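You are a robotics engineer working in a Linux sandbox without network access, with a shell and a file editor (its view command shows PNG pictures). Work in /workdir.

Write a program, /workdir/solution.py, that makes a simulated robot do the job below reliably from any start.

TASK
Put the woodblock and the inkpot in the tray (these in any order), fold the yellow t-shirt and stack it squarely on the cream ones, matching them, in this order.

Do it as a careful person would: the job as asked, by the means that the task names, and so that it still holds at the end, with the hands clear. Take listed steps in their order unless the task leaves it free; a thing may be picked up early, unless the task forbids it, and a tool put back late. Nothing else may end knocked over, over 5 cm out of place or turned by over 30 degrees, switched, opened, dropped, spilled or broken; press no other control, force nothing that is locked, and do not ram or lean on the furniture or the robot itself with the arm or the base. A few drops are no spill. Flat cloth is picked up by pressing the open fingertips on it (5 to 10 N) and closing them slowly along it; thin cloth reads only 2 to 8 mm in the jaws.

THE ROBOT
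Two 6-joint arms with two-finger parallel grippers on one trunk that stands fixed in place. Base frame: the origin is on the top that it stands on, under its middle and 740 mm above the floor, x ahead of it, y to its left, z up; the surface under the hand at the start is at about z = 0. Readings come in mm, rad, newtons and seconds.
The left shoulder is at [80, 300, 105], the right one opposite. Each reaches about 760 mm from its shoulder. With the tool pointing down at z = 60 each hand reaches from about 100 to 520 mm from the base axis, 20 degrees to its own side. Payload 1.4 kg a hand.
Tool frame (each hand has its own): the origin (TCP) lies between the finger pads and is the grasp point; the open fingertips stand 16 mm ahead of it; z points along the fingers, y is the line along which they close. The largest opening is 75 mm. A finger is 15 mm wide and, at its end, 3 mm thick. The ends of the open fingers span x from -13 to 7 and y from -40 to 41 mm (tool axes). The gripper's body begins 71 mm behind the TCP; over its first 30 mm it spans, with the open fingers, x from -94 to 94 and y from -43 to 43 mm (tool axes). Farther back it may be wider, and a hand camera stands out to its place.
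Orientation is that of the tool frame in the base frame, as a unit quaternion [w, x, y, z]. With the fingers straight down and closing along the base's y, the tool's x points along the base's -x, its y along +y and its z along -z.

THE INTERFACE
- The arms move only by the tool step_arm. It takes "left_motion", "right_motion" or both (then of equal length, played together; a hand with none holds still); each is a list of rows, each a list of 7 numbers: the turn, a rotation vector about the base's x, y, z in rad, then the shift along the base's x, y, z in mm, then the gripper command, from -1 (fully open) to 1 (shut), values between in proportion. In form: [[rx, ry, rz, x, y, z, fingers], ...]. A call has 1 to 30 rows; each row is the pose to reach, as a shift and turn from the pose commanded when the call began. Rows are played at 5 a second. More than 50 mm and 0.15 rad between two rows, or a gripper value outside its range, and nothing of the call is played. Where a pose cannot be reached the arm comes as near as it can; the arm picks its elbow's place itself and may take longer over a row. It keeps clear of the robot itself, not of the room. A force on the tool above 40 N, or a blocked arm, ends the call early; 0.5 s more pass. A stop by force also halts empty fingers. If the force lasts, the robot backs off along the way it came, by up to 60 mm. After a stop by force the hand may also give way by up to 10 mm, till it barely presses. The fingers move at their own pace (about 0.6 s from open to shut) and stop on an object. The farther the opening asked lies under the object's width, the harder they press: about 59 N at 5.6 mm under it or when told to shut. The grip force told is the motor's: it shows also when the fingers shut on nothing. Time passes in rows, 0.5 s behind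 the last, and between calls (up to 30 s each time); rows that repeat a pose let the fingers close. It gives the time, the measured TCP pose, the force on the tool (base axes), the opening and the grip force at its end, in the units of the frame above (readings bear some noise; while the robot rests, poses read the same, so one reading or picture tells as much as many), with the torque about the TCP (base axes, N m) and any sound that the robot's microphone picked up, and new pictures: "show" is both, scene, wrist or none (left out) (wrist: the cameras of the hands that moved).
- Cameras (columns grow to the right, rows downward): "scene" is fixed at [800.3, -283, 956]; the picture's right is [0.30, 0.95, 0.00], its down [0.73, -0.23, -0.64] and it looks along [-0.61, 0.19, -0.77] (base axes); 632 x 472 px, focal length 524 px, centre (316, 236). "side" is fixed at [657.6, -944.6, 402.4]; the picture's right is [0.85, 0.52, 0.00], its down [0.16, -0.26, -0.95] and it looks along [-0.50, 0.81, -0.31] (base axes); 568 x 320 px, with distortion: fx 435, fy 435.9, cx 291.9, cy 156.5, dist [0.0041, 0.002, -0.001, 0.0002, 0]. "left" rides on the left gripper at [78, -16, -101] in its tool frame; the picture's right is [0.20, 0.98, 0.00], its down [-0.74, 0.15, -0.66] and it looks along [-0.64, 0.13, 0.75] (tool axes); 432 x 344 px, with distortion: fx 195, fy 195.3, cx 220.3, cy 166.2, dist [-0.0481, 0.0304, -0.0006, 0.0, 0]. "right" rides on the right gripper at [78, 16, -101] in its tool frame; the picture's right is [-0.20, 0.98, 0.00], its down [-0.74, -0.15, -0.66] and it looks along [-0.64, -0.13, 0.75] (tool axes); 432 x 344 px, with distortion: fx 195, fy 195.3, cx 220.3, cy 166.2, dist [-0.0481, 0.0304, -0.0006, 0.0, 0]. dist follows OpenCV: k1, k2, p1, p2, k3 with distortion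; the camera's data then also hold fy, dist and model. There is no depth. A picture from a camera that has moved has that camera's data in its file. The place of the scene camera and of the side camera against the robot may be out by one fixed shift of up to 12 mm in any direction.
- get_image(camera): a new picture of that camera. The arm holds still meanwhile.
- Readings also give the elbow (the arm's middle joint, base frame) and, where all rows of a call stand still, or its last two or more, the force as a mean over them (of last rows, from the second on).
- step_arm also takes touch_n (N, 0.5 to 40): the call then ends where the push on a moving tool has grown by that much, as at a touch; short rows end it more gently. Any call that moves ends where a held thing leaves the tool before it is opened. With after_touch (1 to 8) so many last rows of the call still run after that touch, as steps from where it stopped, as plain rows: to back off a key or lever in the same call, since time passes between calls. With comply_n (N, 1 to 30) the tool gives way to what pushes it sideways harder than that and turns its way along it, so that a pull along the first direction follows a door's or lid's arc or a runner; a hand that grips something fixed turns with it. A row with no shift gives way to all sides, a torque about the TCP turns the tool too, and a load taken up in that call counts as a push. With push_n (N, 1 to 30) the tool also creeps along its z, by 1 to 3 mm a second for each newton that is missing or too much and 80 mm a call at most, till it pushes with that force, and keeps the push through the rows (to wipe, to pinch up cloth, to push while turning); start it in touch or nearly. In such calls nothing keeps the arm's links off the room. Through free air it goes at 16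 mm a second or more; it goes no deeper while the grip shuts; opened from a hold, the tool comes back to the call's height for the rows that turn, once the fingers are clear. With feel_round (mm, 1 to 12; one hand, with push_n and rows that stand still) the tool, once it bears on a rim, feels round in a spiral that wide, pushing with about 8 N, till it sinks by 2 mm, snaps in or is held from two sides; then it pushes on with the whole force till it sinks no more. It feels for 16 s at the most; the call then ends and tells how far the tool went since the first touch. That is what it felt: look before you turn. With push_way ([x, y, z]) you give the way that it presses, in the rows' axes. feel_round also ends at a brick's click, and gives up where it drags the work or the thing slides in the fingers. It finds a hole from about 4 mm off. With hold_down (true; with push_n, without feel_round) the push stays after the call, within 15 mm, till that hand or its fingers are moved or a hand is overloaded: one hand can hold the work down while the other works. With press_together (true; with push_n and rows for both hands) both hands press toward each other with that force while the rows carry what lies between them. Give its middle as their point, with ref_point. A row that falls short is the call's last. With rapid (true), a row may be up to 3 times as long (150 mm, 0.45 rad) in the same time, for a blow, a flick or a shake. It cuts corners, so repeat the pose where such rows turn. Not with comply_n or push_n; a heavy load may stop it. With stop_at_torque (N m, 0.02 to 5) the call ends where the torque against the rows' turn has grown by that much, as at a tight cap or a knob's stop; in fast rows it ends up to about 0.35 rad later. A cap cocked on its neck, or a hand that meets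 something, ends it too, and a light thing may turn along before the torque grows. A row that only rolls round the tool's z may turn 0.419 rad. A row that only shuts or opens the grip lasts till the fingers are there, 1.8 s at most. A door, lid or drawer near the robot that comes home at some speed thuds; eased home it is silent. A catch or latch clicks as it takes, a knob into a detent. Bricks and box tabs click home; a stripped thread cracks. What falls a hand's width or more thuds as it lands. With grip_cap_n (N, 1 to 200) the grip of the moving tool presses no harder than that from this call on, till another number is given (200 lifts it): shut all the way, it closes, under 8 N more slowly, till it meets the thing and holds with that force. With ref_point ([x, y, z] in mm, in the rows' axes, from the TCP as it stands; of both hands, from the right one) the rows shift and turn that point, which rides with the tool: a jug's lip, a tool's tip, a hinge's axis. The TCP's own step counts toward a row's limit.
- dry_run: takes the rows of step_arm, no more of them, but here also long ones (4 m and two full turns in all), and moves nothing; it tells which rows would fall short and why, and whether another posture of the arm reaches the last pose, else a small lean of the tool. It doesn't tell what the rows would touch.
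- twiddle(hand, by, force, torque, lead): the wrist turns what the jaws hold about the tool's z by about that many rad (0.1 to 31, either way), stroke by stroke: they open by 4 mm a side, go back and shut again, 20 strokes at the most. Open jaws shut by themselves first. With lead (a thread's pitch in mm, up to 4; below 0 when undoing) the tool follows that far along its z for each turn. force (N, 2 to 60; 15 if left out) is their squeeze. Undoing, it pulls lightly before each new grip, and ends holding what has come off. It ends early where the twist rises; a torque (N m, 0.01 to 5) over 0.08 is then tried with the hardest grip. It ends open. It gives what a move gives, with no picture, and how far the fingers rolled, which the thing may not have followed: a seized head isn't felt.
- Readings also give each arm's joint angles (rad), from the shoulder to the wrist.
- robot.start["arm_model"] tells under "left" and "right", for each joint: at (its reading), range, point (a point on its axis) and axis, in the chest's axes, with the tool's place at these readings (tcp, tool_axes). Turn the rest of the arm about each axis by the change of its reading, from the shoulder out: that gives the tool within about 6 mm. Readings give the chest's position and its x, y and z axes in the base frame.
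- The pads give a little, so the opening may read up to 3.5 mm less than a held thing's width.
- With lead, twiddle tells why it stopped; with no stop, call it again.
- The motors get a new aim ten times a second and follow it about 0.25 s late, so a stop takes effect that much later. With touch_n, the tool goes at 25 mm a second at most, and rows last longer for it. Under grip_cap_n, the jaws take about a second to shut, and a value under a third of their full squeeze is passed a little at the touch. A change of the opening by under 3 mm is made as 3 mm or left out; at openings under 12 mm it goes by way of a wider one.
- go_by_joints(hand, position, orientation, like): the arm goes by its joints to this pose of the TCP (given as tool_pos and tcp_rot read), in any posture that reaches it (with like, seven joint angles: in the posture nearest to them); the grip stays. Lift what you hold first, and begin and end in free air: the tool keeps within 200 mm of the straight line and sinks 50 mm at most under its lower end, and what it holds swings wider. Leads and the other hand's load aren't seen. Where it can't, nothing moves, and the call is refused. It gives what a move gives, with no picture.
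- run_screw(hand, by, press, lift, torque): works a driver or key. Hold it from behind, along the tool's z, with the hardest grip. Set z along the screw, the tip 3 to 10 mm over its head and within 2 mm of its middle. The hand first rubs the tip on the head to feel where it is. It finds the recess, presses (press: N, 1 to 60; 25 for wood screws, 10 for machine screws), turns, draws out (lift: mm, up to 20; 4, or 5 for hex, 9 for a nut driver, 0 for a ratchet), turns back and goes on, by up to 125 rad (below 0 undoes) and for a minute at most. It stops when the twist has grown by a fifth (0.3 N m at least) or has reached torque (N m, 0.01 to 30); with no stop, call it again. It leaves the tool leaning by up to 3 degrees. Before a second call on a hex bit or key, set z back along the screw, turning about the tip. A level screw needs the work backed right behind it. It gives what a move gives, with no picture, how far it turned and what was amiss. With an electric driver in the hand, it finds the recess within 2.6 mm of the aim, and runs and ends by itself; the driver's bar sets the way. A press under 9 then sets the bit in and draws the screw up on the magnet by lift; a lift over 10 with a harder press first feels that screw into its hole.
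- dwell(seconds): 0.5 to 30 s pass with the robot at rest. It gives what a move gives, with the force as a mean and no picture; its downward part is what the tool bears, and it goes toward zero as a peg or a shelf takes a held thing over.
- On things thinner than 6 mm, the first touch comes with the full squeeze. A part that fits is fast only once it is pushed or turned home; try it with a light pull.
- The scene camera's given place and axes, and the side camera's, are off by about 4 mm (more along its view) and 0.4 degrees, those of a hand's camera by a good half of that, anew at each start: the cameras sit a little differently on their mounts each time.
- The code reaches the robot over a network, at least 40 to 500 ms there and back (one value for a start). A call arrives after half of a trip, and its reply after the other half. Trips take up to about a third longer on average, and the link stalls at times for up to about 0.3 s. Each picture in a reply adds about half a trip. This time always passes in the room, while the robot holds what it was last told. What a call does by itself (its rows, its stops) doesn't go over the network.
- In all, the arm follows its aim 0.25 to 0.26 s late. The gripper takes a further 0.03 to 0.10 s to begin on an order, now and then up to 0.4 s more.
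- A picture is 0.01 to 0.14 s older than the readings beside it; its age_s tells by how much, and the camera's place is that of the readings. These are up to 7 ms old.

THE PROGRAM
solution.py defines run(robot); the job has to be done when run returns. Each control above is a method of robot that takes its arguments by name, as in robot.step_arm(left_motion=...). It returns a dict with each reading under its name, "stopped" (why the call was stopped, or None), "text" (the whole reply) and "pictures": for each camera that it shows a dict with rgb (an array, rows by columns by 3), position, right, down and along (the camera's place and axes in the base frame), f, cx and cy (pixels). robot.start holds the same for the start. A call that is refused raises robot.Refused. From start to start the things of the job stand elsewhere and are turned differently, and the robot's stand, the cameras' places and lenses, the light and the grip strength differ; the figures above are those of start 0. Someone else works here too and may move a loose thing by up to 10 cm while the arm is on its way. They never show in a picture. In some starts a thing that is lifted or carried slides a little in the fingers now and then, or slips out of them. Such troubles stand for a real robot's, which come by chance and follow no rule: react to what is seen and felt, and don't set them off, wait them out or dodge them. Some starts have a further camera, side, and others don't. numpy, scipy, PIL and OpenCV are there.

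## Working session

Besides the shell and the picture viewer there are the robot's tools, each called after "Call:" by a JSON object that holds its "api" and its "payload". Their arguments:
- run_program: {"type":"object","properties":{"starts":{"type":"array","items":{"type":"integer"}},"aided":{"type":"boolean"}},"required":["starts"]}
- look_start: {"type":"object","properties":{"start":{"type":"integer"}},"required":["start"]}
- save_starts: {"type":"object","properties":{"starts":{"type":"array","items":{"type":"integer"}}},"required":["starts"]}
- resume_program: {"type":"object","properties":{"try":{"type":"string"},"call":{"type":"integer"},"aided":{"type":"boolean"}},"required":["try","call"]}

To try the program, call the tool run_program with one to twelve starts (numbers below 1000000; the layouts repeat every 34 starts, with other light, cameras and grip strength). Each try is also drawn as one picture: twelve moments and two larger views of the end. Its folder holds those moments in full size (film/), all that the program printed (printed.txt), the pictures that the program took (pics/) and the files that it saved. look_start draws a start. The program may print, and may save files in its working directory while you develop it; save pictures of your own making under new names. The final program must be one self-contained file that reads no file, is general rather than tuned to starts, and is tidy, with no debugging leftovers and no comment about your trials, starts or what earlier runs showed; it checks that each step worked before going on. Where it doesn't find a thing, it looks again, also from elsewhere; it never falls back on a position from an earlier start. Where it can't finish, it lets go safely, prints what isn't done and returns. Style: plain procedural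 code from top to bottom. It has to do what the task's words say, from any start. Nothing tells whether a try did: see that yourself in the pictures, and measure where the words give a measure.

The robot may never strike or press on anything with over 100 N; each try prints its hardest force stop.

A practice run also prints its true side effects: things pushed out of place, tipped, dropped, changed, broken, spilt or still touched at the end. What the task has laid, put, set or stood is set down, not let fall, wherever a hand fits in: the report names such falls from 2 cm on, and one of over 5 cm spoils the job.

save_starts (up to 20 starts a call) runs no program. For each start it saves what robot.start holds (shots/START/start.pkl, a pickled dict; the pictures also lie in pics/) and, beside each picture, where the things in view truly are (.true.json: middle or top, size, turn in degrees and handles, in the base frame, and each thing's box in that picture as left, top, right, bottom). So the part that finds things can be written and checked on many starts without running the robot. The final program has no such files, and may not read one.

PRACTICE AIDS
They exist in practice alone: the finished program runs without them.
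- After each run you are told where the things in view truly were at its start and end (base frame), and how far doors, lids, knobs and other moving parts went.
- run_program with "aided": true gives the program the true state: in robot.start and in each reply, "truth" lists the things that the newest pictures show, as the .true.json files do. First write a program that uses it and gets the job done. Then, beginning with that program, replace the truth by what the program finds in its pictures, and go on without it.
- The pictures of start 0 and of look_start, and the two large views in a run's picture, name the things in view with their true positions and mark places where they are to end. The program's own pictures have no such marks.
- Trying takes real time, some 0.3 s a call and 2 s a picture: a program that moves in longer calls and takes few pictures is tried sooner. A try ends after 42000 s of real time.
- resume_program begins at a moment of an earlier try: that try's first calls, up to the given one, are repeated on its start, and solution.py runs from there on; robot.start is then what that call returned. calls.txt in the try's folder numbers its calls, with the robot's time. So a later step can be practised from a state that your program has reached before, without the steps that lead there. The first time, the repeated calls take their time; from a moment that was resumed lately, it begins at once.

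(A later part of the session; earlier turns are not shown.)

```bash
cd /workdir && cat src/a_arms.py
```

```text
from itertools import product

import cv2
import numpy as np
from scipy.spatial.transform import Rotation

# Lengths are in mm and angles in degrees, in the base frame.
HANDS = ("left", "right")
OTHER = {"left": "right", "right": "left"}
BASE = {"left": np.array([60.0, 300.0, 0.0]), "right": np.array([60.0, -300.0, 0.0])}
DOWN = np.diag([-1.0, 1.0, -1.0])
TIP = 16.0
UPPER_ARM, FOREARM, WRIST, KNEE = 264.0, 252.3, 74.1, 0.24
WRIST_TO_TIP = np.array([44.0, 0.0, 166.3 + TIP])
LIMITS = np.array([[-2.58, 2.58], [-1.536, 2.059], [0.035, 3.054],
                   [-1.536, 1.536], [-1.536, 1.536], [-2.059, 2.059]])
# Balls that cover a hand (tool axes, from the fingertips) and their radii; the arm's balls follow.
HAND_BALLS = np.array([[-3, 0, -18], [-24, 0, -56], [-20, -30, -98], [-20, 30, -98], [-68, -30, -98], [-68, 30, -98],
                       [-44, 0, -145], [-44, 0, -185], [80, 0, -120], [25, 0, -137]], float)
RADII = np.array([18, 34, 30, 30, 30, 30, 36, 42, 22, 16, 42, 44, 36, 36, 58, 66, 36, 36, 46], float)
LEANS, SWAYS = np.arange(-45.0, 106.0, 5.0), np.arange(-75.0, 76.0, 5.0)

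now = {}


class Trouble(Exception):
    """A step has failed in a way that trying again has not mended."""


# ---------------------------------------------------------------- geometry

def wrap(angle):
    return (angle + 180.0) % 360.0 - 180.0


def unit(heading):
    return np.array([np.cos(np.radians(heading)), np.sin(np.radians(heading))])


def heading_of(vector):
    return np.degrees(np.arctan2(vector[1], vector[0]))


def placed(frame, along, across):
    """The point so far along a frame's axis and so far to its left; a frame is (x, y, heading)."""
    return np.asarray(frame[:2]) + along * unit(frame[2]) + across * unit(frame[2] + 90)


def in_frame(frame, points):
    return (np.asarray(points)[..., :2] - frame[:2]) @ np.array([unit(frame[2]), unit(frame[2] + 90)]).T


def radial(hand, point):
    return heading_of(np.asarray(point[:2]) - BASE[hand][:2])


def attitude(yaw, lean, sway):
    """Tool axes. The fingers close along yaw + 90, lean toward yaw and sway toward yaw + 90."""
    lean, sway = np.broadcast_arrays(np.radians(lean), np.radians(sway))
    tilt = Rotation.from_rotvec(np.stack([sway, -lean, 0 * lean], -1).reshape(-1, 3)).as_matrix()
    turn = Rotation.from_rotvec([0, 0, np.radians(yaw)]).as_matrix()
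    return (turn @ tilt @ DOWN).reshape(lean.shape + (3, 3))


# ---------------------------------------------------------------- the arms

def tool_axes(hand):
    return Rotation.from_quat(np.roll(now[hand + "_tcp_rot"], -1)).as_matrix()


def tip_of(hand):
    return np.array(now[hand + "_tool_pos"]) + TIP * tool_axes(hand)[:, 2]


def attitude_of(hand):
    """Yaw, lean and sway of a hand as it stands."""
    axes = tool_axes(hand)
    pivot = np.cross([0, 0, -1], axes[:, 2])
    tilt = pivot * np.arccos(np.clip(-axes[2, 2], -1, 1)) / max(np.linalg.norm(pivot), 1e-9)
    yaw = heading_of(-Rotation.from_rotvec(-tilt).apply(axes[:, 0]))
    yaw = radial(hand, tip_of(hand)) + wrap(yaw - radial(hand, tip_of(hand)))
    return yaw, -np.degrees(tilt[:2] @ unit(yaw + 90)), np.degrees(tilt[:2] @ unit(yaw))


def arm_shape(hand, tip, axes):
    """For fingertips at tip with any number of attitudes: the strain of each, and the arm's balls."""
    wrist = tip - axes @ WRIST_TO_TIP - BASE[hand]
    swing = np.arctan2(wrist[..., 1], wrist[..., 0])
    c, s = np.cos(swing)[..., None], np.sin(swing)[..., None]
    ahead, aside = c * axes[..., 0, :] + s * axes[..., 1, :], c * axes[..., 1, :] - s * axes[..., 0, :]
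    pitch = np.arctan2(ahead[..., 2], axes[..., 2, 2])
    pitch = pitch + 2 * np.pi * (pitch < -1)
    r = np.hypot(wrist[..., 0], wrist[..., 1]) - 20 - WRIST * np.sin(pitch)
    z = wrist[..., 2] - 105 - WRIST * np.cos(pitch)
    span = np.hypot(r, z)
    bend = np.arccos(np.clip((span ** 2 - UPPER_ARM ** 2 - FOREARM ** 2) / (2 * UPPER_ARM * FOREARM), -1, 1))
    lift = np.arctan2(r, z) - np.arctan2(FOREARM * np.sin(bend), UPPER_ARM + FOREARM * np.cos(bend))
    joints = np.stack([swing, lift, bend + KNEE, pitch - lift - bend - KNEE, np.arcsin(np.clip(-aside[..., 2], -1, 1)),
                       np.arctan2(aside[..., 0], aside[..., 1])], -1)
    margin = np.minimum(joints - LIMITS[:, 0], LIMITS[:, 1] - joints).min(-1)
    elbow = UPPER_ARM * np.stack([np.sin(lift), np.cos(lift)], -1)
    knee = elbow - 55 * np.stack([np.cos(lift + bend + KNEE), -np.sin(lift + bend + KNEE)], -1)
    end = np.stack([r, z], -1)
    motor = end + np.stack([WRIST * np.sin(pitch) - 64 * np.cos(pitch), WRIST * np.cos(pitch) + 64 * np.sin(pitch)], -1)
    links = np.stack([motor, end, (2 * end + knee) / 3, (end + 2 * knee) / 3, knee, elbow, elbow * 0.68, elbow * 0.36,
                      elbow * 0], -2) + [20, 105]
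    links = np.stack([c * links[..., 0], s * links[..., 0], links[..., 1]], -1) + BASE[hand]
    balls = np.concatenate([tip + np.einsum("...ij,kj->...ki", axes, HAND_BALLS), links], -2)
    own = gap(balls[..., :10, :], RADII[:10], balls[..., -3:, :], RADII[-3:])
    pole = (np.hypot(balls[..., 0], balls[..., 1]) - RADII).min(-1) - 45
    floor = (balls[..., 2:, 2] - RADII[2:]).min(-1) - 45
    strain = (barrier(margin, 0.16, 0.03) + barrier(UPPER_ARM + FOREARM - span, 32, 6) + barrier(own, 45, 20)
              + barrier(pole, 20, 0) + barrier(floor, 15, -25) + barrier(np.hypot(wrist[..., 0], wrist[..., 1]), 100, 30))
    return strain, balls


def barrier(value, easy, hard):
    """A cost that is 0 from easy on, 1 at hard, and grows steeply beyond."""
    excess = np.maximum((easy - value) / (easy - hard), 0)
    return excess ** 2 + 10 * np.maximum(excess - 1, 0)


def gap(balls, radii, others, other_radii):
    square = ((balls ** 2).sum(-1)[..., None] + (others ** 2).sum(-1)[..., None, :]
              - 2 * balls @ np.swapaxes(others, -1, -2))
    return (np.sqrt(np.maximum(square, 0)) - radii[:, None] - other_radii).min((-1, -2))


def crowding(balls, others):
    return barrier(gap(balls, RADII, others, RADII), 45, 12)


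def balls_of(hand):
    return arm_shape(hand, tip_of(hand), tool_axes(hand))[1]


def grip_options(hand, point, yaws, wish=0):
    """Level attitudes at a point for these (yaw, cost), the easiest first: (cost, yaw, lean, balls)."""
    leans = np.arange(-30.0, 46.0, 5.0)
    options = []
    for yaw, cost in yaws:
        costs = cost + ((leans - wish) / 50) ** 2 + ((yaw - radial(hand, point)) / 150) ** 2
        for rise in (35, 0):
            strain, balls = arm_shape(hand, np.add(point, [0, 0, rise]), attitude(yaw, leans, 0))
            costs = costs + strain
        options += zip(costs, [yaw] * len(leans), leans, balls)
    return sorted(options, key=lambda option: option[0])[:80]


def yaws_for(hand, point, closing, slack):
    """The yaws that close the fingers along this heading, or within slack of it, each with its cost."""
    return [(radial(hand, point) + wrap(closing - 90 + half_turn + off - radial(hand, point)), (off / 25) ** 2)
            for half_turn in (0, 180) for off in np.arange(-slack, slack + 1, 5)]


def best_grips(options):
    """Of each hand's options, those that are easiest together: their cost, the yaws and the leans."""
    lists = list(options.values())
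    total = np.array([option[0] for option in lists[0]])
    if len(lists) == 2:
        first, second = (np.array([option[3] for option in each]) for each in lists)
        total = total[:, None] + [option[0] for option in lists[1]] + crowding(first[:, None], second)
    picks = {hand: options[hand][k] for hand, k in zip(options, np.unravel_index(total.argmin(), total.shape))}
    return total.min(), {hand: picks[hand][1] for hand in picks}, {hand: picks[hand][2] for hand in picks}


def easiest_leans(costs, first):
    """The smooth sequence of (lean, sway) from first on that has the least sum of the rows' costs."""
    total = costs[0] + ((LEANS[:, None] - first[0]) ** 2 + (SWAYS - first[1]) ** 2) / 150
    total[(abs(LEANS[:, None] - first[0]) > 18) | (abs(SWAYS - first[1]) > 18)] += 1e4
    steps = np.arange(-3, 4)
    effort = (steps[:, None] ** 2 + steps ** 2).ravel() / 12
    choices = []
    for cost in costs[1:]:
        near = np.lib.stride_tricks.sliding_window_view(np.pad(total, 3, constant_values=1e9), (7, 7))
        near = near.reshape(total.shape + (49,)) + effort
        choices.append(near.argmin(-1))
        total = near.min(-1) + cost
    cells = [np.unravel_index(total.argmin(), total.shape)]
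    for choice in reversed(choices):
        i, j = cells[-1]
        cells.append((i + choice[i, j] // 7 - 3, j + choice[i, j] % 7 - 3))
    return cells[::-1]


def sample_ways(ways, speed):
    """Rows (x, y, z, yaw, opening) through the waypoints, equally many for each hand."""
    rows = {hand: [np.array([*tip_of(hand), attitude_of(hand)[0], now["opening"][hand]])] for hand in ways}
    for k in range(max(len(way) for way in ways.values())):
        goals = {}
        for hand, way in ways.items():
            goals[hand] = rows[hand][-1].copy()
            given = way[min(k, len(way) - 1)]
            goals[hand][:len(given)] = given
        count = max(max(np.linalg.norm(goals[hand][:3] - rows[hand][-1][:3]) / (speed / 5),
                        abs(goals[hand][3] - rows[hand][-1][3]) / 15, 1) for hand in ways)
        for hand in ways:
            rows[hand] += list(np.linspace(rows[hand][-1], goals[hand], int(np.ceil(count - 0.2)) + 1)[1:])
    return {hand: np.array(rows[hand][1:]) for hand in ways}


def plan(ways, speed, leans):
    """Rows (tip, axes, opening) for each hand, leant so as to reach and to keep clear of the other arm."""
    rows = sample_ways(ways, speed)
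    spare = max([np.ceil(max(abs(attitude_of(hand)[1] - lean), abs(attitude_of(hand)[2])) / 15) - len(rows[hand])
                 for hand, lean in leans.items()] + [0])
    axes, costs, balls, chosen = {}, {}, {}, {}
    for hand in ways:
        rows[hand] = np.vstack([rows[hand][:1]] * int(spare) + [rows[hand]])
        wish = ((LEANS[:, None] - leans.get(hand, 0)) ** 2 + SWAYS ** 2) / 90 ** 2
        axes[hand] = np.array([attitude(row[3], LEANS[:, None], SWAYS) for row in rows[hand]])
        strains, balls[hand] = zip(*[arm_shape(hand, row[:3], each) for row, each in zip(rows[hand], axes[hand])])
        costs[hand] = np.array(strains) + wish
        if len(ways) == 2 and not any(now["opening"].values()):
            # Fingers that tilt along the line between the hands twist the cloth that they carry.
            line = unit(heading_of(rows["left"][-1] - rows["right"][-1]))
            costs[hand] += (axes[hand][..., :2, 2] @ line / 0.7) ** 2
        if hand in leans:
            costs[hand][-1] += 1e3 * (wish > 1e-6)
    count = len(rows[hand])
    taken = {hand: [balls_of(hand)] * count for hand in HANDS if hand not in ways}
    for hand in list(ways) * len(ways):
        crowd = [crowding(mine, others) for mine, others in zip(balls[hand], taken.get(OTHER[hand], []))]
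        total = costs[hand] + (np.array(crowd) if crowd else 0)
        chosen[hand] = easiest_leans(total, attitude_of(hand)[1:])
        taken[hand] = [each[cell] for each, cell in zip(balls[hand], chosen[hand])]
        now.setdefault("strain", {})[hand] = [round(float(each[cell]), 1) for each, cell in zip(total, chosen[hand])]
    return {hand: [(row[:3], each[cell], row[4]) for row, each, cell in zip(rows[hand], axes[hand], chosen[hand])]
            for hand in ways}


def play(rows, **options):
    """Runs rows (tip, axes, opening) as shifts from where the hands stand."""
    count = len(next(iter(rows.values())))
    for first in range(0, count, 30):
        call = dict(options)
        if first + 30 < count:
            call.pop("show", None)
        for hand in rows:
            here, facing = np.array(now[hand + "_tool_pos"]), tool_axes(hand)
            motion = [[*Rotation.from_matrix(axes @ facing.T).as_rotvec(), *(tip - TIP * axes[:, 2] - here),
                       np.clip(1 - opening / 37.5, -1, 1)] for tip, axes, opening in rows[hand][first:first + 30]]
            call[hand + "_motion"] = np.array(motion).tolist()
            now["opening"][hand] = rows[hand][first:first + 30][-1][2]
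        if "push_n" not in call and "touch_n" not in call:
            call["rapid"] = True
        now.update({"pictures": {}} | now["robot"].step_arm(**call))
        if now["stopped"] or "out of reach" in now["text"]:
            return


def soften(rows):
    """The rows, with more put in wherever a turn between two of them would be too long for the arm."""
    last = {hand: (tip_of(hand), tool_axes(hand)) for hand in rows}
    result = {hand: [] for hand in rows}
    for step in zip(*rows.values()):
        turns = {hand: Rotation.from_matrix(row[1] @ last[hand][1].T).as_rotvec() for hand, row in zip(rows, step)}
        parts = 1 + int(max(np.linalg.norm(turn) for turn in turns.values()) / 0.44)
        for hand, (tip, axes, opening) in zip(rows, step):
            for share in np.arange(1, parts + 1) / parts:
                result[hand].append((last[hand][0] + share * (tip - last[hand][0]),
                                     Rotation.from_rotvec(share * turns[hand]).as_matrix() @ last[hand][1], opening))
            last[hand] = (tip, axes)
    return result


def move(ways, speed=350, leans=None, wait=0, **options):
    """Takes the fingertips through waypoints (x, y, z[, yaw[, opening]]); a hand in leans ends level with that lean."""
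    for _ in range(2):
        rows = soften(plan(ways, speed, leans or {}))
        play({hand: rows[hand] + rows[hand][-1:] * wait for hand in rows}, **options)
        if "meet the other arm" not in now["text"] or not all(now["opening"].values()):
            return
        play({hand: [(tip_of(hand) + [0, 60 * outward, 25], tool_axes(hand), now["opening"][hand])]
              for hand, outward in zip(HANDS, (1, -1))})
```

Call:
{"api": "run_program", "payload": {"starts": [0,6,13,7,3,9,2,12,16,18,14,22], "aided": true}}

```text
start 0: the program ran to its end; ended at 27 s after 10 calls; force stops 0; side effects: none; picture: runs/016_start0/film.png
truly, at the start (base frame, mm): woodblock middle [477.0, 329.0, 10.0], turned -90.0 degrees; tray top [166.0, 48.0, 10.0], turned 88.0 degrees; inkpot middle [363.0, 303.0, 20.0], turned -81.0 degrees; yellow t-shirt middle [266.0, -548.0, 32.0], its own corners (two of the hem, then the upper outer ends) [[344.0, -561.0, 1.0], [272.0, -554.0, 1.0], [239.0, -441.0, 1.0], [303.0, -635.0, 1.0]], the middle of its top edge [189.0, -509.0, 5.0], 20% lying open; folded cream t-shirt middle [359.0, 42.0, 37.0], turned 88.0 degrees; folded cream t-shirt middle [352.0, 43.0, 16.0], turned 87.0 degrees; stock board middle [296.0, 43.0, 3.0], turned 88.0 degrees; tray middle [166.0, 48.0, 17.0], turned 88.0 degrees; purple block middle [350.0, 655.0, 12.0], turned -178.0 degrees
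truly, at the end (base frame, mm): woodblock middle [477.0, 329.0, 10.0], turned -90.0 degrees; tray top [166.0, 48.0, 10.0], turned 88.0 degrees; inkpot middle [363.0, 303.0, 20.0], turned -81.0 degrees; yellow t-shirt middle [333.0, -288.0, 15.0], its own corners (two of the hem, then the upper outer ends) [[370.0, -447.0, 2.0], [314.0, -336.0, 5.0], [395.0, -65.0, 33.0], [235.0, -489.0, 2.0]], the middle of its top edge [230.0, -231.0, 2.0], 44% lying open; stock board middle [296.0, 43.0, 3.0], turned 88.0 degrees; folded cream t-shirt middle [352.0, 43.0, 16.0], turned 87.0 degrees; folded cream t-shirt middle [359.0, 42.0, 37.0], turned 88.0 degrees; tray middle [166.0, 48.0, 17.0], turned 88.0 degrees

start 6: the program ran to its end; ended at 29 s after 10 calls; force stops 0; side effects: none; picture: runs/016_start6/film.png
truly, at the start (base frame, mm): woodblock middle [462.0, 216.0, 10.0], turned -93.0 degrees; tray top [172.0, 13.0, 10.0], turned 78.0 degrees; inkpot middle [306.0, 204.0, 20.0], turned -97.0 degrees; yellow t-shirt middle [183.0, -599.0, 32.0], its own corners (two of the hem, then the upper outer ends) [[258.0, -624.0, 1.0], [187.0, -605.0, 1.0], [175.0, -488.0, 1.0], [204.0, -691.0, 1.0]], the middle of its top edge [114.0, -546.0, 5.0], 21% lying open; purple block middle [350.0, 555.0, 12.0], turned -178.0 degrees; folded cream t-shirt middle [362.0, -27.0, 37.0], turned 78.0 degrees; folded cream t-shirt middle [355.0, -22.0, 16.0], turned 77.0 degrees; stock board middle [299.0, -15.0, 3.0], turned 78.0 degrees; address label middle [215.0, 615.0, 75.0], turned 90.0 degrees; tray middle [172.0, 13.0, 17.0], turned 78.0 degrees; label feeder middle [189.0, 615.0, 38.0], turned 90.0 degrees
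truly, at the end (base frame, mm): woodblock middle [462.0, 216.0, 10.0], turned -93.0 degrees; tray top [172.0, 13.0, 10.0], turned 78.0 degrees; inkpot middle [306.0, 204.0, 20.0], turned -97.0 degrees; yellow t-shirt middle [347.0, -262.0, 21.0], its own corners (two of the hem, then the upper outer ends) [[361.0, -421.0, 7.0], [312.0, -299.0, 17.0], [406.0, -50.0, 62.0], [232.0, -451.0, 2.0]], the middle of its top edge [248.0, -192.0, 2.0], 43% lying open; stock board middle [299.0, -15.0, 3.0], turned 78.0 degrees; folded cream t-shirt middle [355.0, -22.0, 16.0], turned 77.0 degrees; folded cream t-shirt middle [362.0, -27.0, 37.0], turned 78.0 degrees; tray middle [172.0, 13.0, 17.0], turned 78.0 degrees; tool case board middle [96.0, -10.0, -312.0], turned 90.0 degrees

start 13: the program ran to its end; ended at 28 s after 11 calls; force stops 0; side effects: none; picture: runs/016_start13/film.png
truly, at the start (base frame, mm): woodblock middle [413.0, 340.0, 10.0], turned -105.0 degrees; tray top [188.0, 64.0, 10.0], turned 89.0 degrees; inkpot middle [325.0, 303.0, 20.0], turned -126.0 degrees; yellow t-shirt middle [320.0, -493.0, 32.0], its own corners (two of the hem, then the upper outer ends) [[398.0, -508.0, 1.0], [325.0, -499.0, 1.0], [296.0, -385.0, 1.0], [354.0, -581.0, 1.0]], the middle of its top edge [244.0, -451.0, 5.0], 20% lying open; folded cream t-shirt middle [382.0, 62.0, 37.0], turned 89.0 degrees; folded cream t-shirt middle [374.0, 62.0, 16.0], turned 88.0 degrees; stock board middle [318.0, 61.0, 3.0], turned 89.0 degrees; tray middle [188.0, 64.0, 17.0], turned 89.0 degrees; purple block middle [350.0, 655.0, 12.0], turned -178.0 degrees
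truly, at the end (base frame, mm): woodblock middle [413.0, 340.0, 10.0], turned -105.0 degrees; tray top [188.0, 64.0, 10.0], turned 89.0 degrees; inkpot middle [325.0, 303.0, 20.0], turned -126.0 degrees; yellow t-shirt middle [348.0, -281.0, 16.0], its own corners (two of the hem, then the upper outer ends) [[408.0, -429.0, 3.0], [341.0, -313.0, 1.0], [372.0, -65.0, 25.0], [283.0, -495.0, 2.0]], the middle of its top edge [245.0, -238.0, 2.0], 42% lying open; stock board middle [318.0, 61.0, 3.0], turned 89.0 degrees; tray middle [188.0, 64.0, 17.0], turned 89.0 degrees; folded cream t-shirt middle [374.0, 62.0, 16.0], turned 88.0 degrees; folded cream t-shirt middle [382.0, 62.0, 37.0], turned 89.0 degrees

start 7: the program ran to its end; ended at 26 s after 10 calls; force stops 0; side effects: shirt is still touched; picture: runs/016_start7/film.png
truly, at the start (base frame, mm): woodblock middle [472.0, 314.0, 10.0], turned -93.0 degrees; tray top [201.0, 31.0, 10.0], turned 88.0 degrees; inkpot middle [328.0, 274.0, 20.0], turned -104.0 degrees; yellow t-shirt middle [213.0, -518.0, 32.0], its own corners (two of the hem, then the upper outer ends) [[291.0, -501.0, 1.0], [221.0, -520.0, 1.0], [150.0, -427.0, 1.0], [279.0, -585.0, 1.0]], the middle of its top edge [127.0, -508.0, 5.0], 20% lying open; folded cream t-shirt middle [394.0, 28.0, 37.0], turned 89.0 degrees; folded cream t-shirt middle [387.0, 28.0, 16.0], turned 88.0 degrees; stock board middle [331.0, 28.0, 3.0], turned 88.0 degrees; tray middle [201.0, 31.0, 17.0], turned 88.0 degrees; purple block middle [350.0, 655.0, 12.0], turned -178.0 degrees
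truly, at the end (base frame, mm): woodblock middle [472.0, 314.0, 10.0], turned -93.0 degrees; tray top [201.0, 31.0, 10.0], turned 88.0 degrees; inkpot middle [328.0, 274.0, 20.0], turned -104.0 degrees; yellow t-shirt middle [346.0, -283.0, 13.0], its own corners (two of the hem, then the upper outer ends) [[312.0, -435.0, 15.0], [304.0, -307.0, 19.0], [421.0, -81.0, 15.0], [219.0, -461.0, 2.0]], the middle of its top edge [242.0, -206.0, 2.0], 50% lying open; stock board middle [331.0, 28.0, 3.0], turned 88.0 degrees; folded cream t-shirt middle [387.0, 29.0, 16.0], turned 88.0 degrees; folded cream t-shirt middle [395.0, 31.0, 37.0], turned 90.0 degrees; tray middle [201.0, 31.0, 17.0], turned 88.0 degrees

start 3: the program ran to its end; ended at 23 s after 10 calls; force stops 0; side effects: none; picture: runs/016_start3/film.png
truly, at the start (base frame, mm): woodblock middle [469.0, 236.0, 10.0], turned -113.0 degrees; tray top [239.0, 18.0, 10.0], turned 80.0 degrees; inkpot middle [377.0, 233.0, 20.0], turned -76.0 degrees; yellow t-shirt middle [362.0, -516.0, 32.0], its own corners (two of the hem, then the upper outer ends) [[441.0, -526.0, 1.0], [368.0, -521.0, 1.0], [332.0, -409.0, 1.0], [402.0, -601.0, 1.0]], the middle of its top edge [284.0, -478.0, 5.0], 21% lying open; folded cream t-shirt middle [430.0, -12.0, 37.0], turned 81.0 degrees; folded cream t-shirt middle [423.0, -6.0, 16.0], turned 80.0 degrees; stock board middle [367.0, -4.0, 3.0], turned 80.0 degrees; purple block middle [400.0, 605.0, 12.0], turned -178.0 degrees; tray middle [239.0, 18.0, 17.0], turned 80.0 degrees; address label middle [265.0, 665.0, 75.0], turned 90.0 degrees; label feeder middle [239.0, 665.0, 38.0], turned 90.0 degrees
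truly, at the end (base frame, mm): woodblock middle [469.0, 236.0, 10.0], turned -113.0 degrees; tray top [239.0, 18.0, 10.0], turned 80.0 degrees; inkpot middle [377.0, 233.0, 20.0], turned -76.0 degrees; yellow t-shirt middle [354.0, -269.0, 19.0], its own corners (two of the hem, then the upper outer ends) [[431.0, -405.0, 2.0], [353.0, -319.0, 6.0], [350.0, -64.0, 63.0], [309.0, -487.0, 2.0]], the middle of its top edge [241.0, -237.0, 2.0], 43% lying open; tray middle [239.0, 18.0, 17.0], turned 80.0 degrees; stock board middle [367.0, -4.0, 3.0], turned 80.0 degrees; folded cream t-shirt middle [423.0, -6.0, 16.0], turned 80.0 degrees; folded cream t-shirt middle [430.0, -12.0, 37.0], turned 81.0 degrees

start 9: the program ran to its end; ended at 32 s after 12 calls; force stops 0; side effects: none; picture: runs/016_start9/film.png
truly, at the start (base frame, mm): woodblock middle [424.0, 279.0, 10.0], turned -105.0 degrees; tray top [147.0, 53.0, 10.0], turned 97.0 degrees; inkpot middle [286.0, 262.0, 20.0], turned -96.0 degrees; yellow t-shirt middle [160.0, -522.0, 32.0], its own corners (two of the hem, then the upper outer ends) [[235.0, -546.0, 1.0], [165.0, -528.0, 1.0], [150.0, -412.0, 1.0], [182.0, -613.0, 1.0]], the middle of its top edge [90.0, -470.0, 5.0], 20% lying open; folded cream t-shirt middle [339.0, 78.0, 37.0], turned 97.0 degrees; folded cream t-shirt middle [330.0, 71.0, 16.0], turned 96.0 degrees; stock board middle [276.0, 68.0, 3.0], turned 97.0 degrees; purple block middle [300.0, 605.0, 12.0], turned -178.0 degrees; tray middle [147.0, 53.0, 17.0], turned 97.0 degrees; address label middle [165.0, 665.0, 75.0], turned 90.0 degrees
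truly, at the end (base frame, mm): woodblock middle [424.0, 279.0, 10.0], turned -105.0 degrees; tray top [147.0, 53.0, 10.0], turned 97.0 degrees; inkpot middle [286.0, 262.0, 20.0], turned -96.0 degrees; yellow t-shirt middle [331.0, -265.0, 11.0], its own corners (two of the hem, then the upper outer ends) [[287.0, -460.0, 11.0], [276.0, -290.0, 14.0], [425.0, -38.0, 11.0], [178.0, -418.0, 2.0]], the middle of its top edge [243.0, -168.0, 2.0], 54% lying open; stock board middle [276.0, 68.0, 3.0], turned 97.0 degrees; folded cream t-shirt middle [330.0, 71.0, 16.0], turned 96.0 degrees; folded cream t-shirt middle [339.0, 78.0, 37.0], turned 97.0 degrees; tray middle [147.0, 53.0, 17.0], turned 97.0 degrees
truly, parts that move: door lever turns from 0 (shut) to 40 (open) degrees: -0 at the start, -0 to -0 on the way, -0 at the end

start 2: the program ran to its end; ended at 26 s after 10 calls; force stops 0; side effects: none; picture: runs/016_start2/film.png
truly, at the start (base frame, mm): woodblock middle [435.0, 218.0, 10.0], turned -82.0 degrees; tray top [208.0, 39.0, 10.0], turned 90.0 degrees; inkpot middle [345.0, 228.0, 20.0], turned -68.0 degrees; yellow t-shirt middle [174.0, -576.0, 32.0], its own corners (two of the hem, then the upper outer ends) [[251.0, -596.0, 1.0], [180.0, -582.0, 1.0], [158.0, -467.0, 1.0], [203.0, -666.0, 1.0]], the middle of its top edge [102.0, -529.0, 5.0], 20% lying open; folded cream t-shirt middle [401.0, 40.0, 37.0], turned 90.0 degrees; folded cream t-shirt middle [394.0, 39.0, 16.0], turned 89.0 degrees; purple block middle [350.0, 555.0, 12.0], turned -178.0 degrees; stock board middle [338.0, 38.0, 3.0], turned 90.0 degrees; tray middle [208.0, 39.0, 17.0], turned 90.0 degrees; address label middle [215.0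, 615.0, 75.0], turned 90.0 degrees; label feeder middle [189.0, 615.0, 38.0], turned 90.0 degrees
truly, at the end (base frame, mm): woodblock middle [435.0, 218.0, 10.0], turned -82.0 degrees; tray top [208.0, 39.0, 10.0], turned 90.0 degrees; inkpot middle [345.0, 228.0, 20.0], turned -68.0 degrees; yellow t-shirt middle [358.0, -273.0, 13.0], its own corners (two of the hem, then the upper outer ends) [[304.0, -444.0, 10.0], [305.0, -294.0, 20.0], [466.0, -75.0, 26.0], [211.0, -433.0, 2.0]], the middle of its top edge [265.0, -182.0, 2.0], 49% lying open; stock board middle [338.0, 38.0, 3.0], turned 90.0 degrees; folded cream t-shirt middle [394.0, 39.0, 16.0], turned 89.0 degrees; folded cream t-shirt middle [401.0, 40.0, 37.0], turned 90.0 degrees; tray middle [208.0, 39.0, 17.0], turned 90.0 degrees; fine gouge middle [171.0, -240.0, -300.0], turned -180.0 degrees; wooden tool case middle [116.0, -10.0, -292.0], turned 90.0 degrees

start 12: the program ran to its end; ended at 26 s after 10 calls; force stops 0; side effects: none; picture: runs/016_start12/film.png
truly, at the start (base frame, mm): woodblock middle [459.0, 205.0, 10.0], turned -82.0 degrees; tray top [172.0, 21.0, 10.0], turned 91.0 degrees; inkpot middle [360.0, 197.0, 20.0], turned -74.0 degrees; yellow t-shirt middle [213.0, -536.0, 32.0], its own corners (two of the hem, then the upper outer ends) [[292.0, -542.0, 1.0], [219.0, -540.0, 1.0], [177.0, -431.0, 1.0], [257.0, -619.0, 1.0]], the middle of its top edge [133.0, -502.0, 5.0], 21% lying open; folded cream t-shirt middle [366.0, 27.0, 37.0], turned 92.0 degrees; purple block middle [350.0, 555.0, 12.0], turned -178.0 degrees; folded cream t-shirt middle [357.0, 25.0, 16.0], turned 91.0 degrees; stock board middle [302.0, 24.0, 3.0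], turned 91.0 degrees; address label middle [215.0, 615.0, 75.0], turned 90.0 degrees; tray middle [172.0, 21.0, 17.0], turned 91.0 degrees; label feeder middle [189.0, 615.0, 38.0], turned 90.0 degrees
truly, at the end (base frame, mm): woodblock middle [459.0, 205.0, 10.0], turned -82.0 degrees; tray top [172.0, 21.0, 10.0], turned 91.0 degrees; inkpot middle [360.0, 197.0, 20.0], turned -74.0 degrees; yellow t-shirt middle [340.0, -276.0, 13.0], its own corners (two of the hem, then the upper outer ends) [[319.0, -446.0, 14.0], [299.0, -316.0, 17.0], [406.0, -79.0, 47.0], [221.0, -460.0, 2.0]], the middle of its top edge [233.0, -203.0, 2.0], 49% lying open; stock board middle [302.0, 24.0, 3.0], turned 91.0 degrees; folded cream t-shirt middle [357.0, 25.0, 16.0], turned 91.0 degrees; folded cream t-shirt middle [366.0, 27.0, 37.0], turned 92.0 degrees; tray middle [172.0, 21.0, 17.0], turned 91.0 degrees; fine gouge middle [171.0, -240.0, -300.0], turned -180.0 degrees; wooden tool case middle [116.0, -10.0, -292.0], turned 90.0 degrees; tool case board middle [96.0, -10.0, -312.0], turned 90.0 degrees; flat gouge middle [169.0, -355.0, -300.0], turned -180.0 degrees

start 16: the program ran to its end; ended at 36 s after 10 calls; force stops 0; side effects: none; picture: runs/016_start16/film.png
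truly, at the start (base frame, mm): woodblock middle [475.0, 235.0, 10.0], turned -87.0 degrees; tray top [177.0, -2.0, 10.0], turned 84.0 degrees; inkpot middle [342.0, 230.0, 20.0], turned -72.0 degrees; yellow t-shirt middle [239.0, -659.0, 32.0], its own corners (two of the hem, then the upper outer ends) [[318.0, -655.0, 1.0], [246.0, -663.0, 1.0], [190.0, -560.0, 1.0], [293.0, -737.0, 1.0]], the middle of its top edge [155.0, -636.0, 5.0], 21% lying open; purple block middle [350.0, 555.0, 12.0], turned -178.0 degrees; folded cream t-shirt middle [370.0, -19.0, 37.0], turned 85.0 degrees; folded cream t-shirt middle [363.0, -16.0, 16.0], turned 84.0 degrees; stock board middle [307.0, -15.0, 3.0], turned 84.0 degrees; address label middle [215.0, 615.0, 75.0], turned 90.0 degrees; tray middle [177.0, -2.0, 17.0], turned 84.0 degrees; label feeder middle [189.0, 615.0, 38.0], turned 90.0 degrees
truly, at the end (base frame, mm): woodblock middle [475.0, 235.0, 10.0], turned -87.0 degrees; tray top [177.0, -2.0, 10.0], turned 84.0 degrees; inkpot middle [342.0, 230.0, 20.0], turned -72.0 degrees; yellow t-shirt middle [348.0, -289.0, 17.0], its own corners (two of the hem, then the upper outer ends) [[349.0, -473.0, 12.0], [320.0, -317.0, 17.0], [384.0, -67.0, 65.0], [236.0, -477.0, 2.0]], the middle of its top edge [236.0, -221.0, 2.0], 51% lying open; stock board middle [307.0, -15.0, 3.0], turned 84.0 degrees; folded cream t-shirt middle [363.0, -16.0, 16.0], turned 84.0 degrees; folded cream t-shirt middle [370.0, -19.0, 37.0], turned 85.0 degrees; tray middle [177.0, -2.0, 17.0], turned 84.0 degrees; fine gouge middle [171.0, -240.0, -300.0], turned -180.0 degrees; flat gouge middle [169.0, -355.0, -300.0], turned -180.0 degrees; wooden tool case middle [116.0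, -10.0, -292.0], turned 90.0 degrees; tool case board middle [96.0, -10.0, -312.0], turned 90.0 degrees

start 18: the program ran to its end; ended at 30 s after 12 calls; force stops 0; side effects: none; picture: runs/016_start18/film.png
truly, at the start (base frame, mm): woodblock middle [479.0, 284.0, 10.0], turned -85.0 degrees; tray top [182.0, 49.0, 10.0], turned 98.0 degrees; inkpot middle [379.0, 313.0, 20.0], turned -102.0 degrees; yellow t-shirt middle [323.0, -510.0, 32.0], its own corners (two of the hem, then the upper outer ends) [[401.0, -499.0, 1.0], [330.0, -513.0, 1.0], [266.0, -415.0, 1.0], [383.0, -582.0, 1.0]], the middle of its top edge [238.0, -493.0, 5.0], 21% lying open; folded cream t-shirt middle [373.0, 79.0, 37.0], turned 99.0 degrees; folded cream t-shirt middle [364.0, 70.0, 16.0], turned 97.0 degrees; stock board middle [311.0, 68.0, 3.0], turned 98.0 degrees; tray middle [182.0, 49.0, 17.0], turned 98.0 degrees; purple block middle [350.0, 655.0, 12.0], turned -178.0 degrees
truly, at the end (base frame, mm): woodblock middle [479.0, 284.0, 10.0], turned -85.0 degrees; tray top [182.0, 49.0, 10.0], turned 98.0 degrees; inkpot middle [379.0, 313.0, 20.0], turned -102.0 degrees; yellow t-shirt middle [349.0, -283.0, 12.0], its own corners (two of the hem, then the upper outer ends) [[380.0, -447.0, 8.0], [327.0, -342.0, 14.0], [352.0, -73.0, 12.0], [281.0, -492.0, 2.0]], the middle of its top edge [221.0, -241.0, 2.0], 51% lying open; tray middle [182.0, 49.0, 17.0], turned 98.0 degrees; stock board middle [311.0, 68.0, 3.0], turned 98.0 degrees; folded cream t-shirt middle [365.0, 72.0, 16.0], turned 98.0 degrees; folded cream t-shirt middle [378.0, 91.0, 37.0], turned 100.0 degrees; door lever middle [-272.0, -861.0, 281.0], turned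 to -0.0 degrees (shut 0.0, open 40.0); tool case board middle [96.0, 90.0, -312.0], turned 90.0 degrees
truly, parts that move: door lever turns from 0 (shut) to 40 (open) degrees: -0 at the start, -0 to -0 on the way, -0 at the end

start 14: the program ran to its end; ended at 30 s after 10 calls; force stops 0; side effects: none; picture: runs/016_start14/film.png
truly, at the start (base frame, mm): woodblock middle [413.0, 316.0, 10.0], turned -69.0 degrees; tray top [179.0, 75.0, 10.0], turned 77.0 degrees; inkpot middle [343.0, 276.0, 20.0], turned -111.0 degrees; yellow t-shirt middle [213.0, -529.0, 32.0], its own corners (two of the hem, then the upper outer ends) [[292.0, -524.0, 1.0], [220.0, -533.0, 1.0], [162.0, -431.0, 1.0], [269.0, -606.0, 1.0]], the middle of its top edge [129.0, -508.0, 5.0], 21% lying open; folded cream t-shirt middle [368.0, 34.0, 37.0], turned 78.0 degrees; folded cream t-shirt middle [362.0, 38.0, 16.0], turned 76.0 degrees; stock board middle [306.0, 46.0, 3.0], turned 77.0 degrees; tray middle [179.0, 75.0, 17.0], turned 77.0 degrees; purple block middle [350.0, 655.0, 12.0], turned -178.0 degrees
truly, at the end (base frame, mm): woodblock middle [413.0, 316.0, 10.0], turned -69.0 degrees; tray top [179.0, 75.0, 10.0], turned 77.0 degrees; inkpot middle [343.0, 276.0, 20.0], turned -111.0 degrees; yellow t-shirt middle [353.0, -260.0, 14.0], its own corners (two of the hem, then the upper outer ends) [[315.0, -432.0, 14.0], [308.0, -296.0, 22.0], [438.0, -70.0, 52.0], [218.0, -429.0, 2.0]], the middle of its top edge [255.0, -175.0, 2.0], 49% lying open; folded cream t-shirt middle [362.0, 38.0, 16.0], turned 76.0 degrees; stock board middle [306.0, 46.0, 3.0], turned 77.0 degrees; folded cream t-shirt middle [368.0, 34.0,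 37.0], turned 78.0 degrees; tray middle [179.0, 75.0, 17.0], turned 77.0 degrees

start 22: the program ran to its end; ended at 23 s after 10 calls; force stops 0; side effects: none; picture: runs/016_start22/film.png
truly, at the start (base frame, mm): woodblock middle [478.0, 219.0, 10.0], turned -89.0 degrees; tray top [202.0, 34.0, 10.0], turned 75.0 degrees; inkpot middle [326.0, 237.0, 20.0], turned -102.0 degrees; yellow t-shirt middle [189.0, -551.0, 32.0], its own corners (two of the hem, then the upper outer ends) [[267.0, -567.0, 1.0], [194.0, -557.0, 1.0], [166.0, -443.0, 1.0], [223.0, -639.0, 1.0]], the middle of its top edge [113.0, -509.0, 5.0], 21% lying open; purple block middle [350.0, 555.0, 12.0], turned -178.0 degrees; folded cream t-shirt middle [389.0, -15.0, 37.0], turned 75.0 degrees; folded cream t-shirt middle [383.0, -12.0, 16.0], turned 74.0 degrees; stock board middle [327.0, 0.0, 3.0], turned 75.0 degrees; tray middle [202.0, 34.0, 17.0], turned 75.0 degrees; address label middle [215.0, 615.0, 75.0], turned 90.0 degrees; label feeder middle [189.0, 615.0, 38.0], turned 90.0 degrees
truly, at the end (base frame, mm): woodblock middle [478.0, 219.0, 10.0], turned -89.0 degrees; tray top [202.0, 34.0, 10.0], turned 75.0 degrees; inkpot middle [326.0, 237.0, 20.0], turned -102.0 degrees; yellow t-shirt middle [351.0, -264.0, 19.0], its own corners (two of the hem, then the upper outer ends) [[316.0, -438.0, 8.0], [311.0, -300.0, 19.0], [431.0, -56.0, 67.0], [216.0, -433.0, 2.0]], the middle of its top edge [257.0, -178.0, 2.0], 48% lying open; stock board middle [327.0, 0.0, 3.0], turned 75.0 degrees; folded cream t-shirt middle [383.0, -12.0, 16.0], turned 74.0 degrees; folded cream t-shirt middle [389.0, -15.0, 37.0], turned 75.0 degrees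; tray middle [202.0, 34.0, 17.0], turned 75.0 degrees
```

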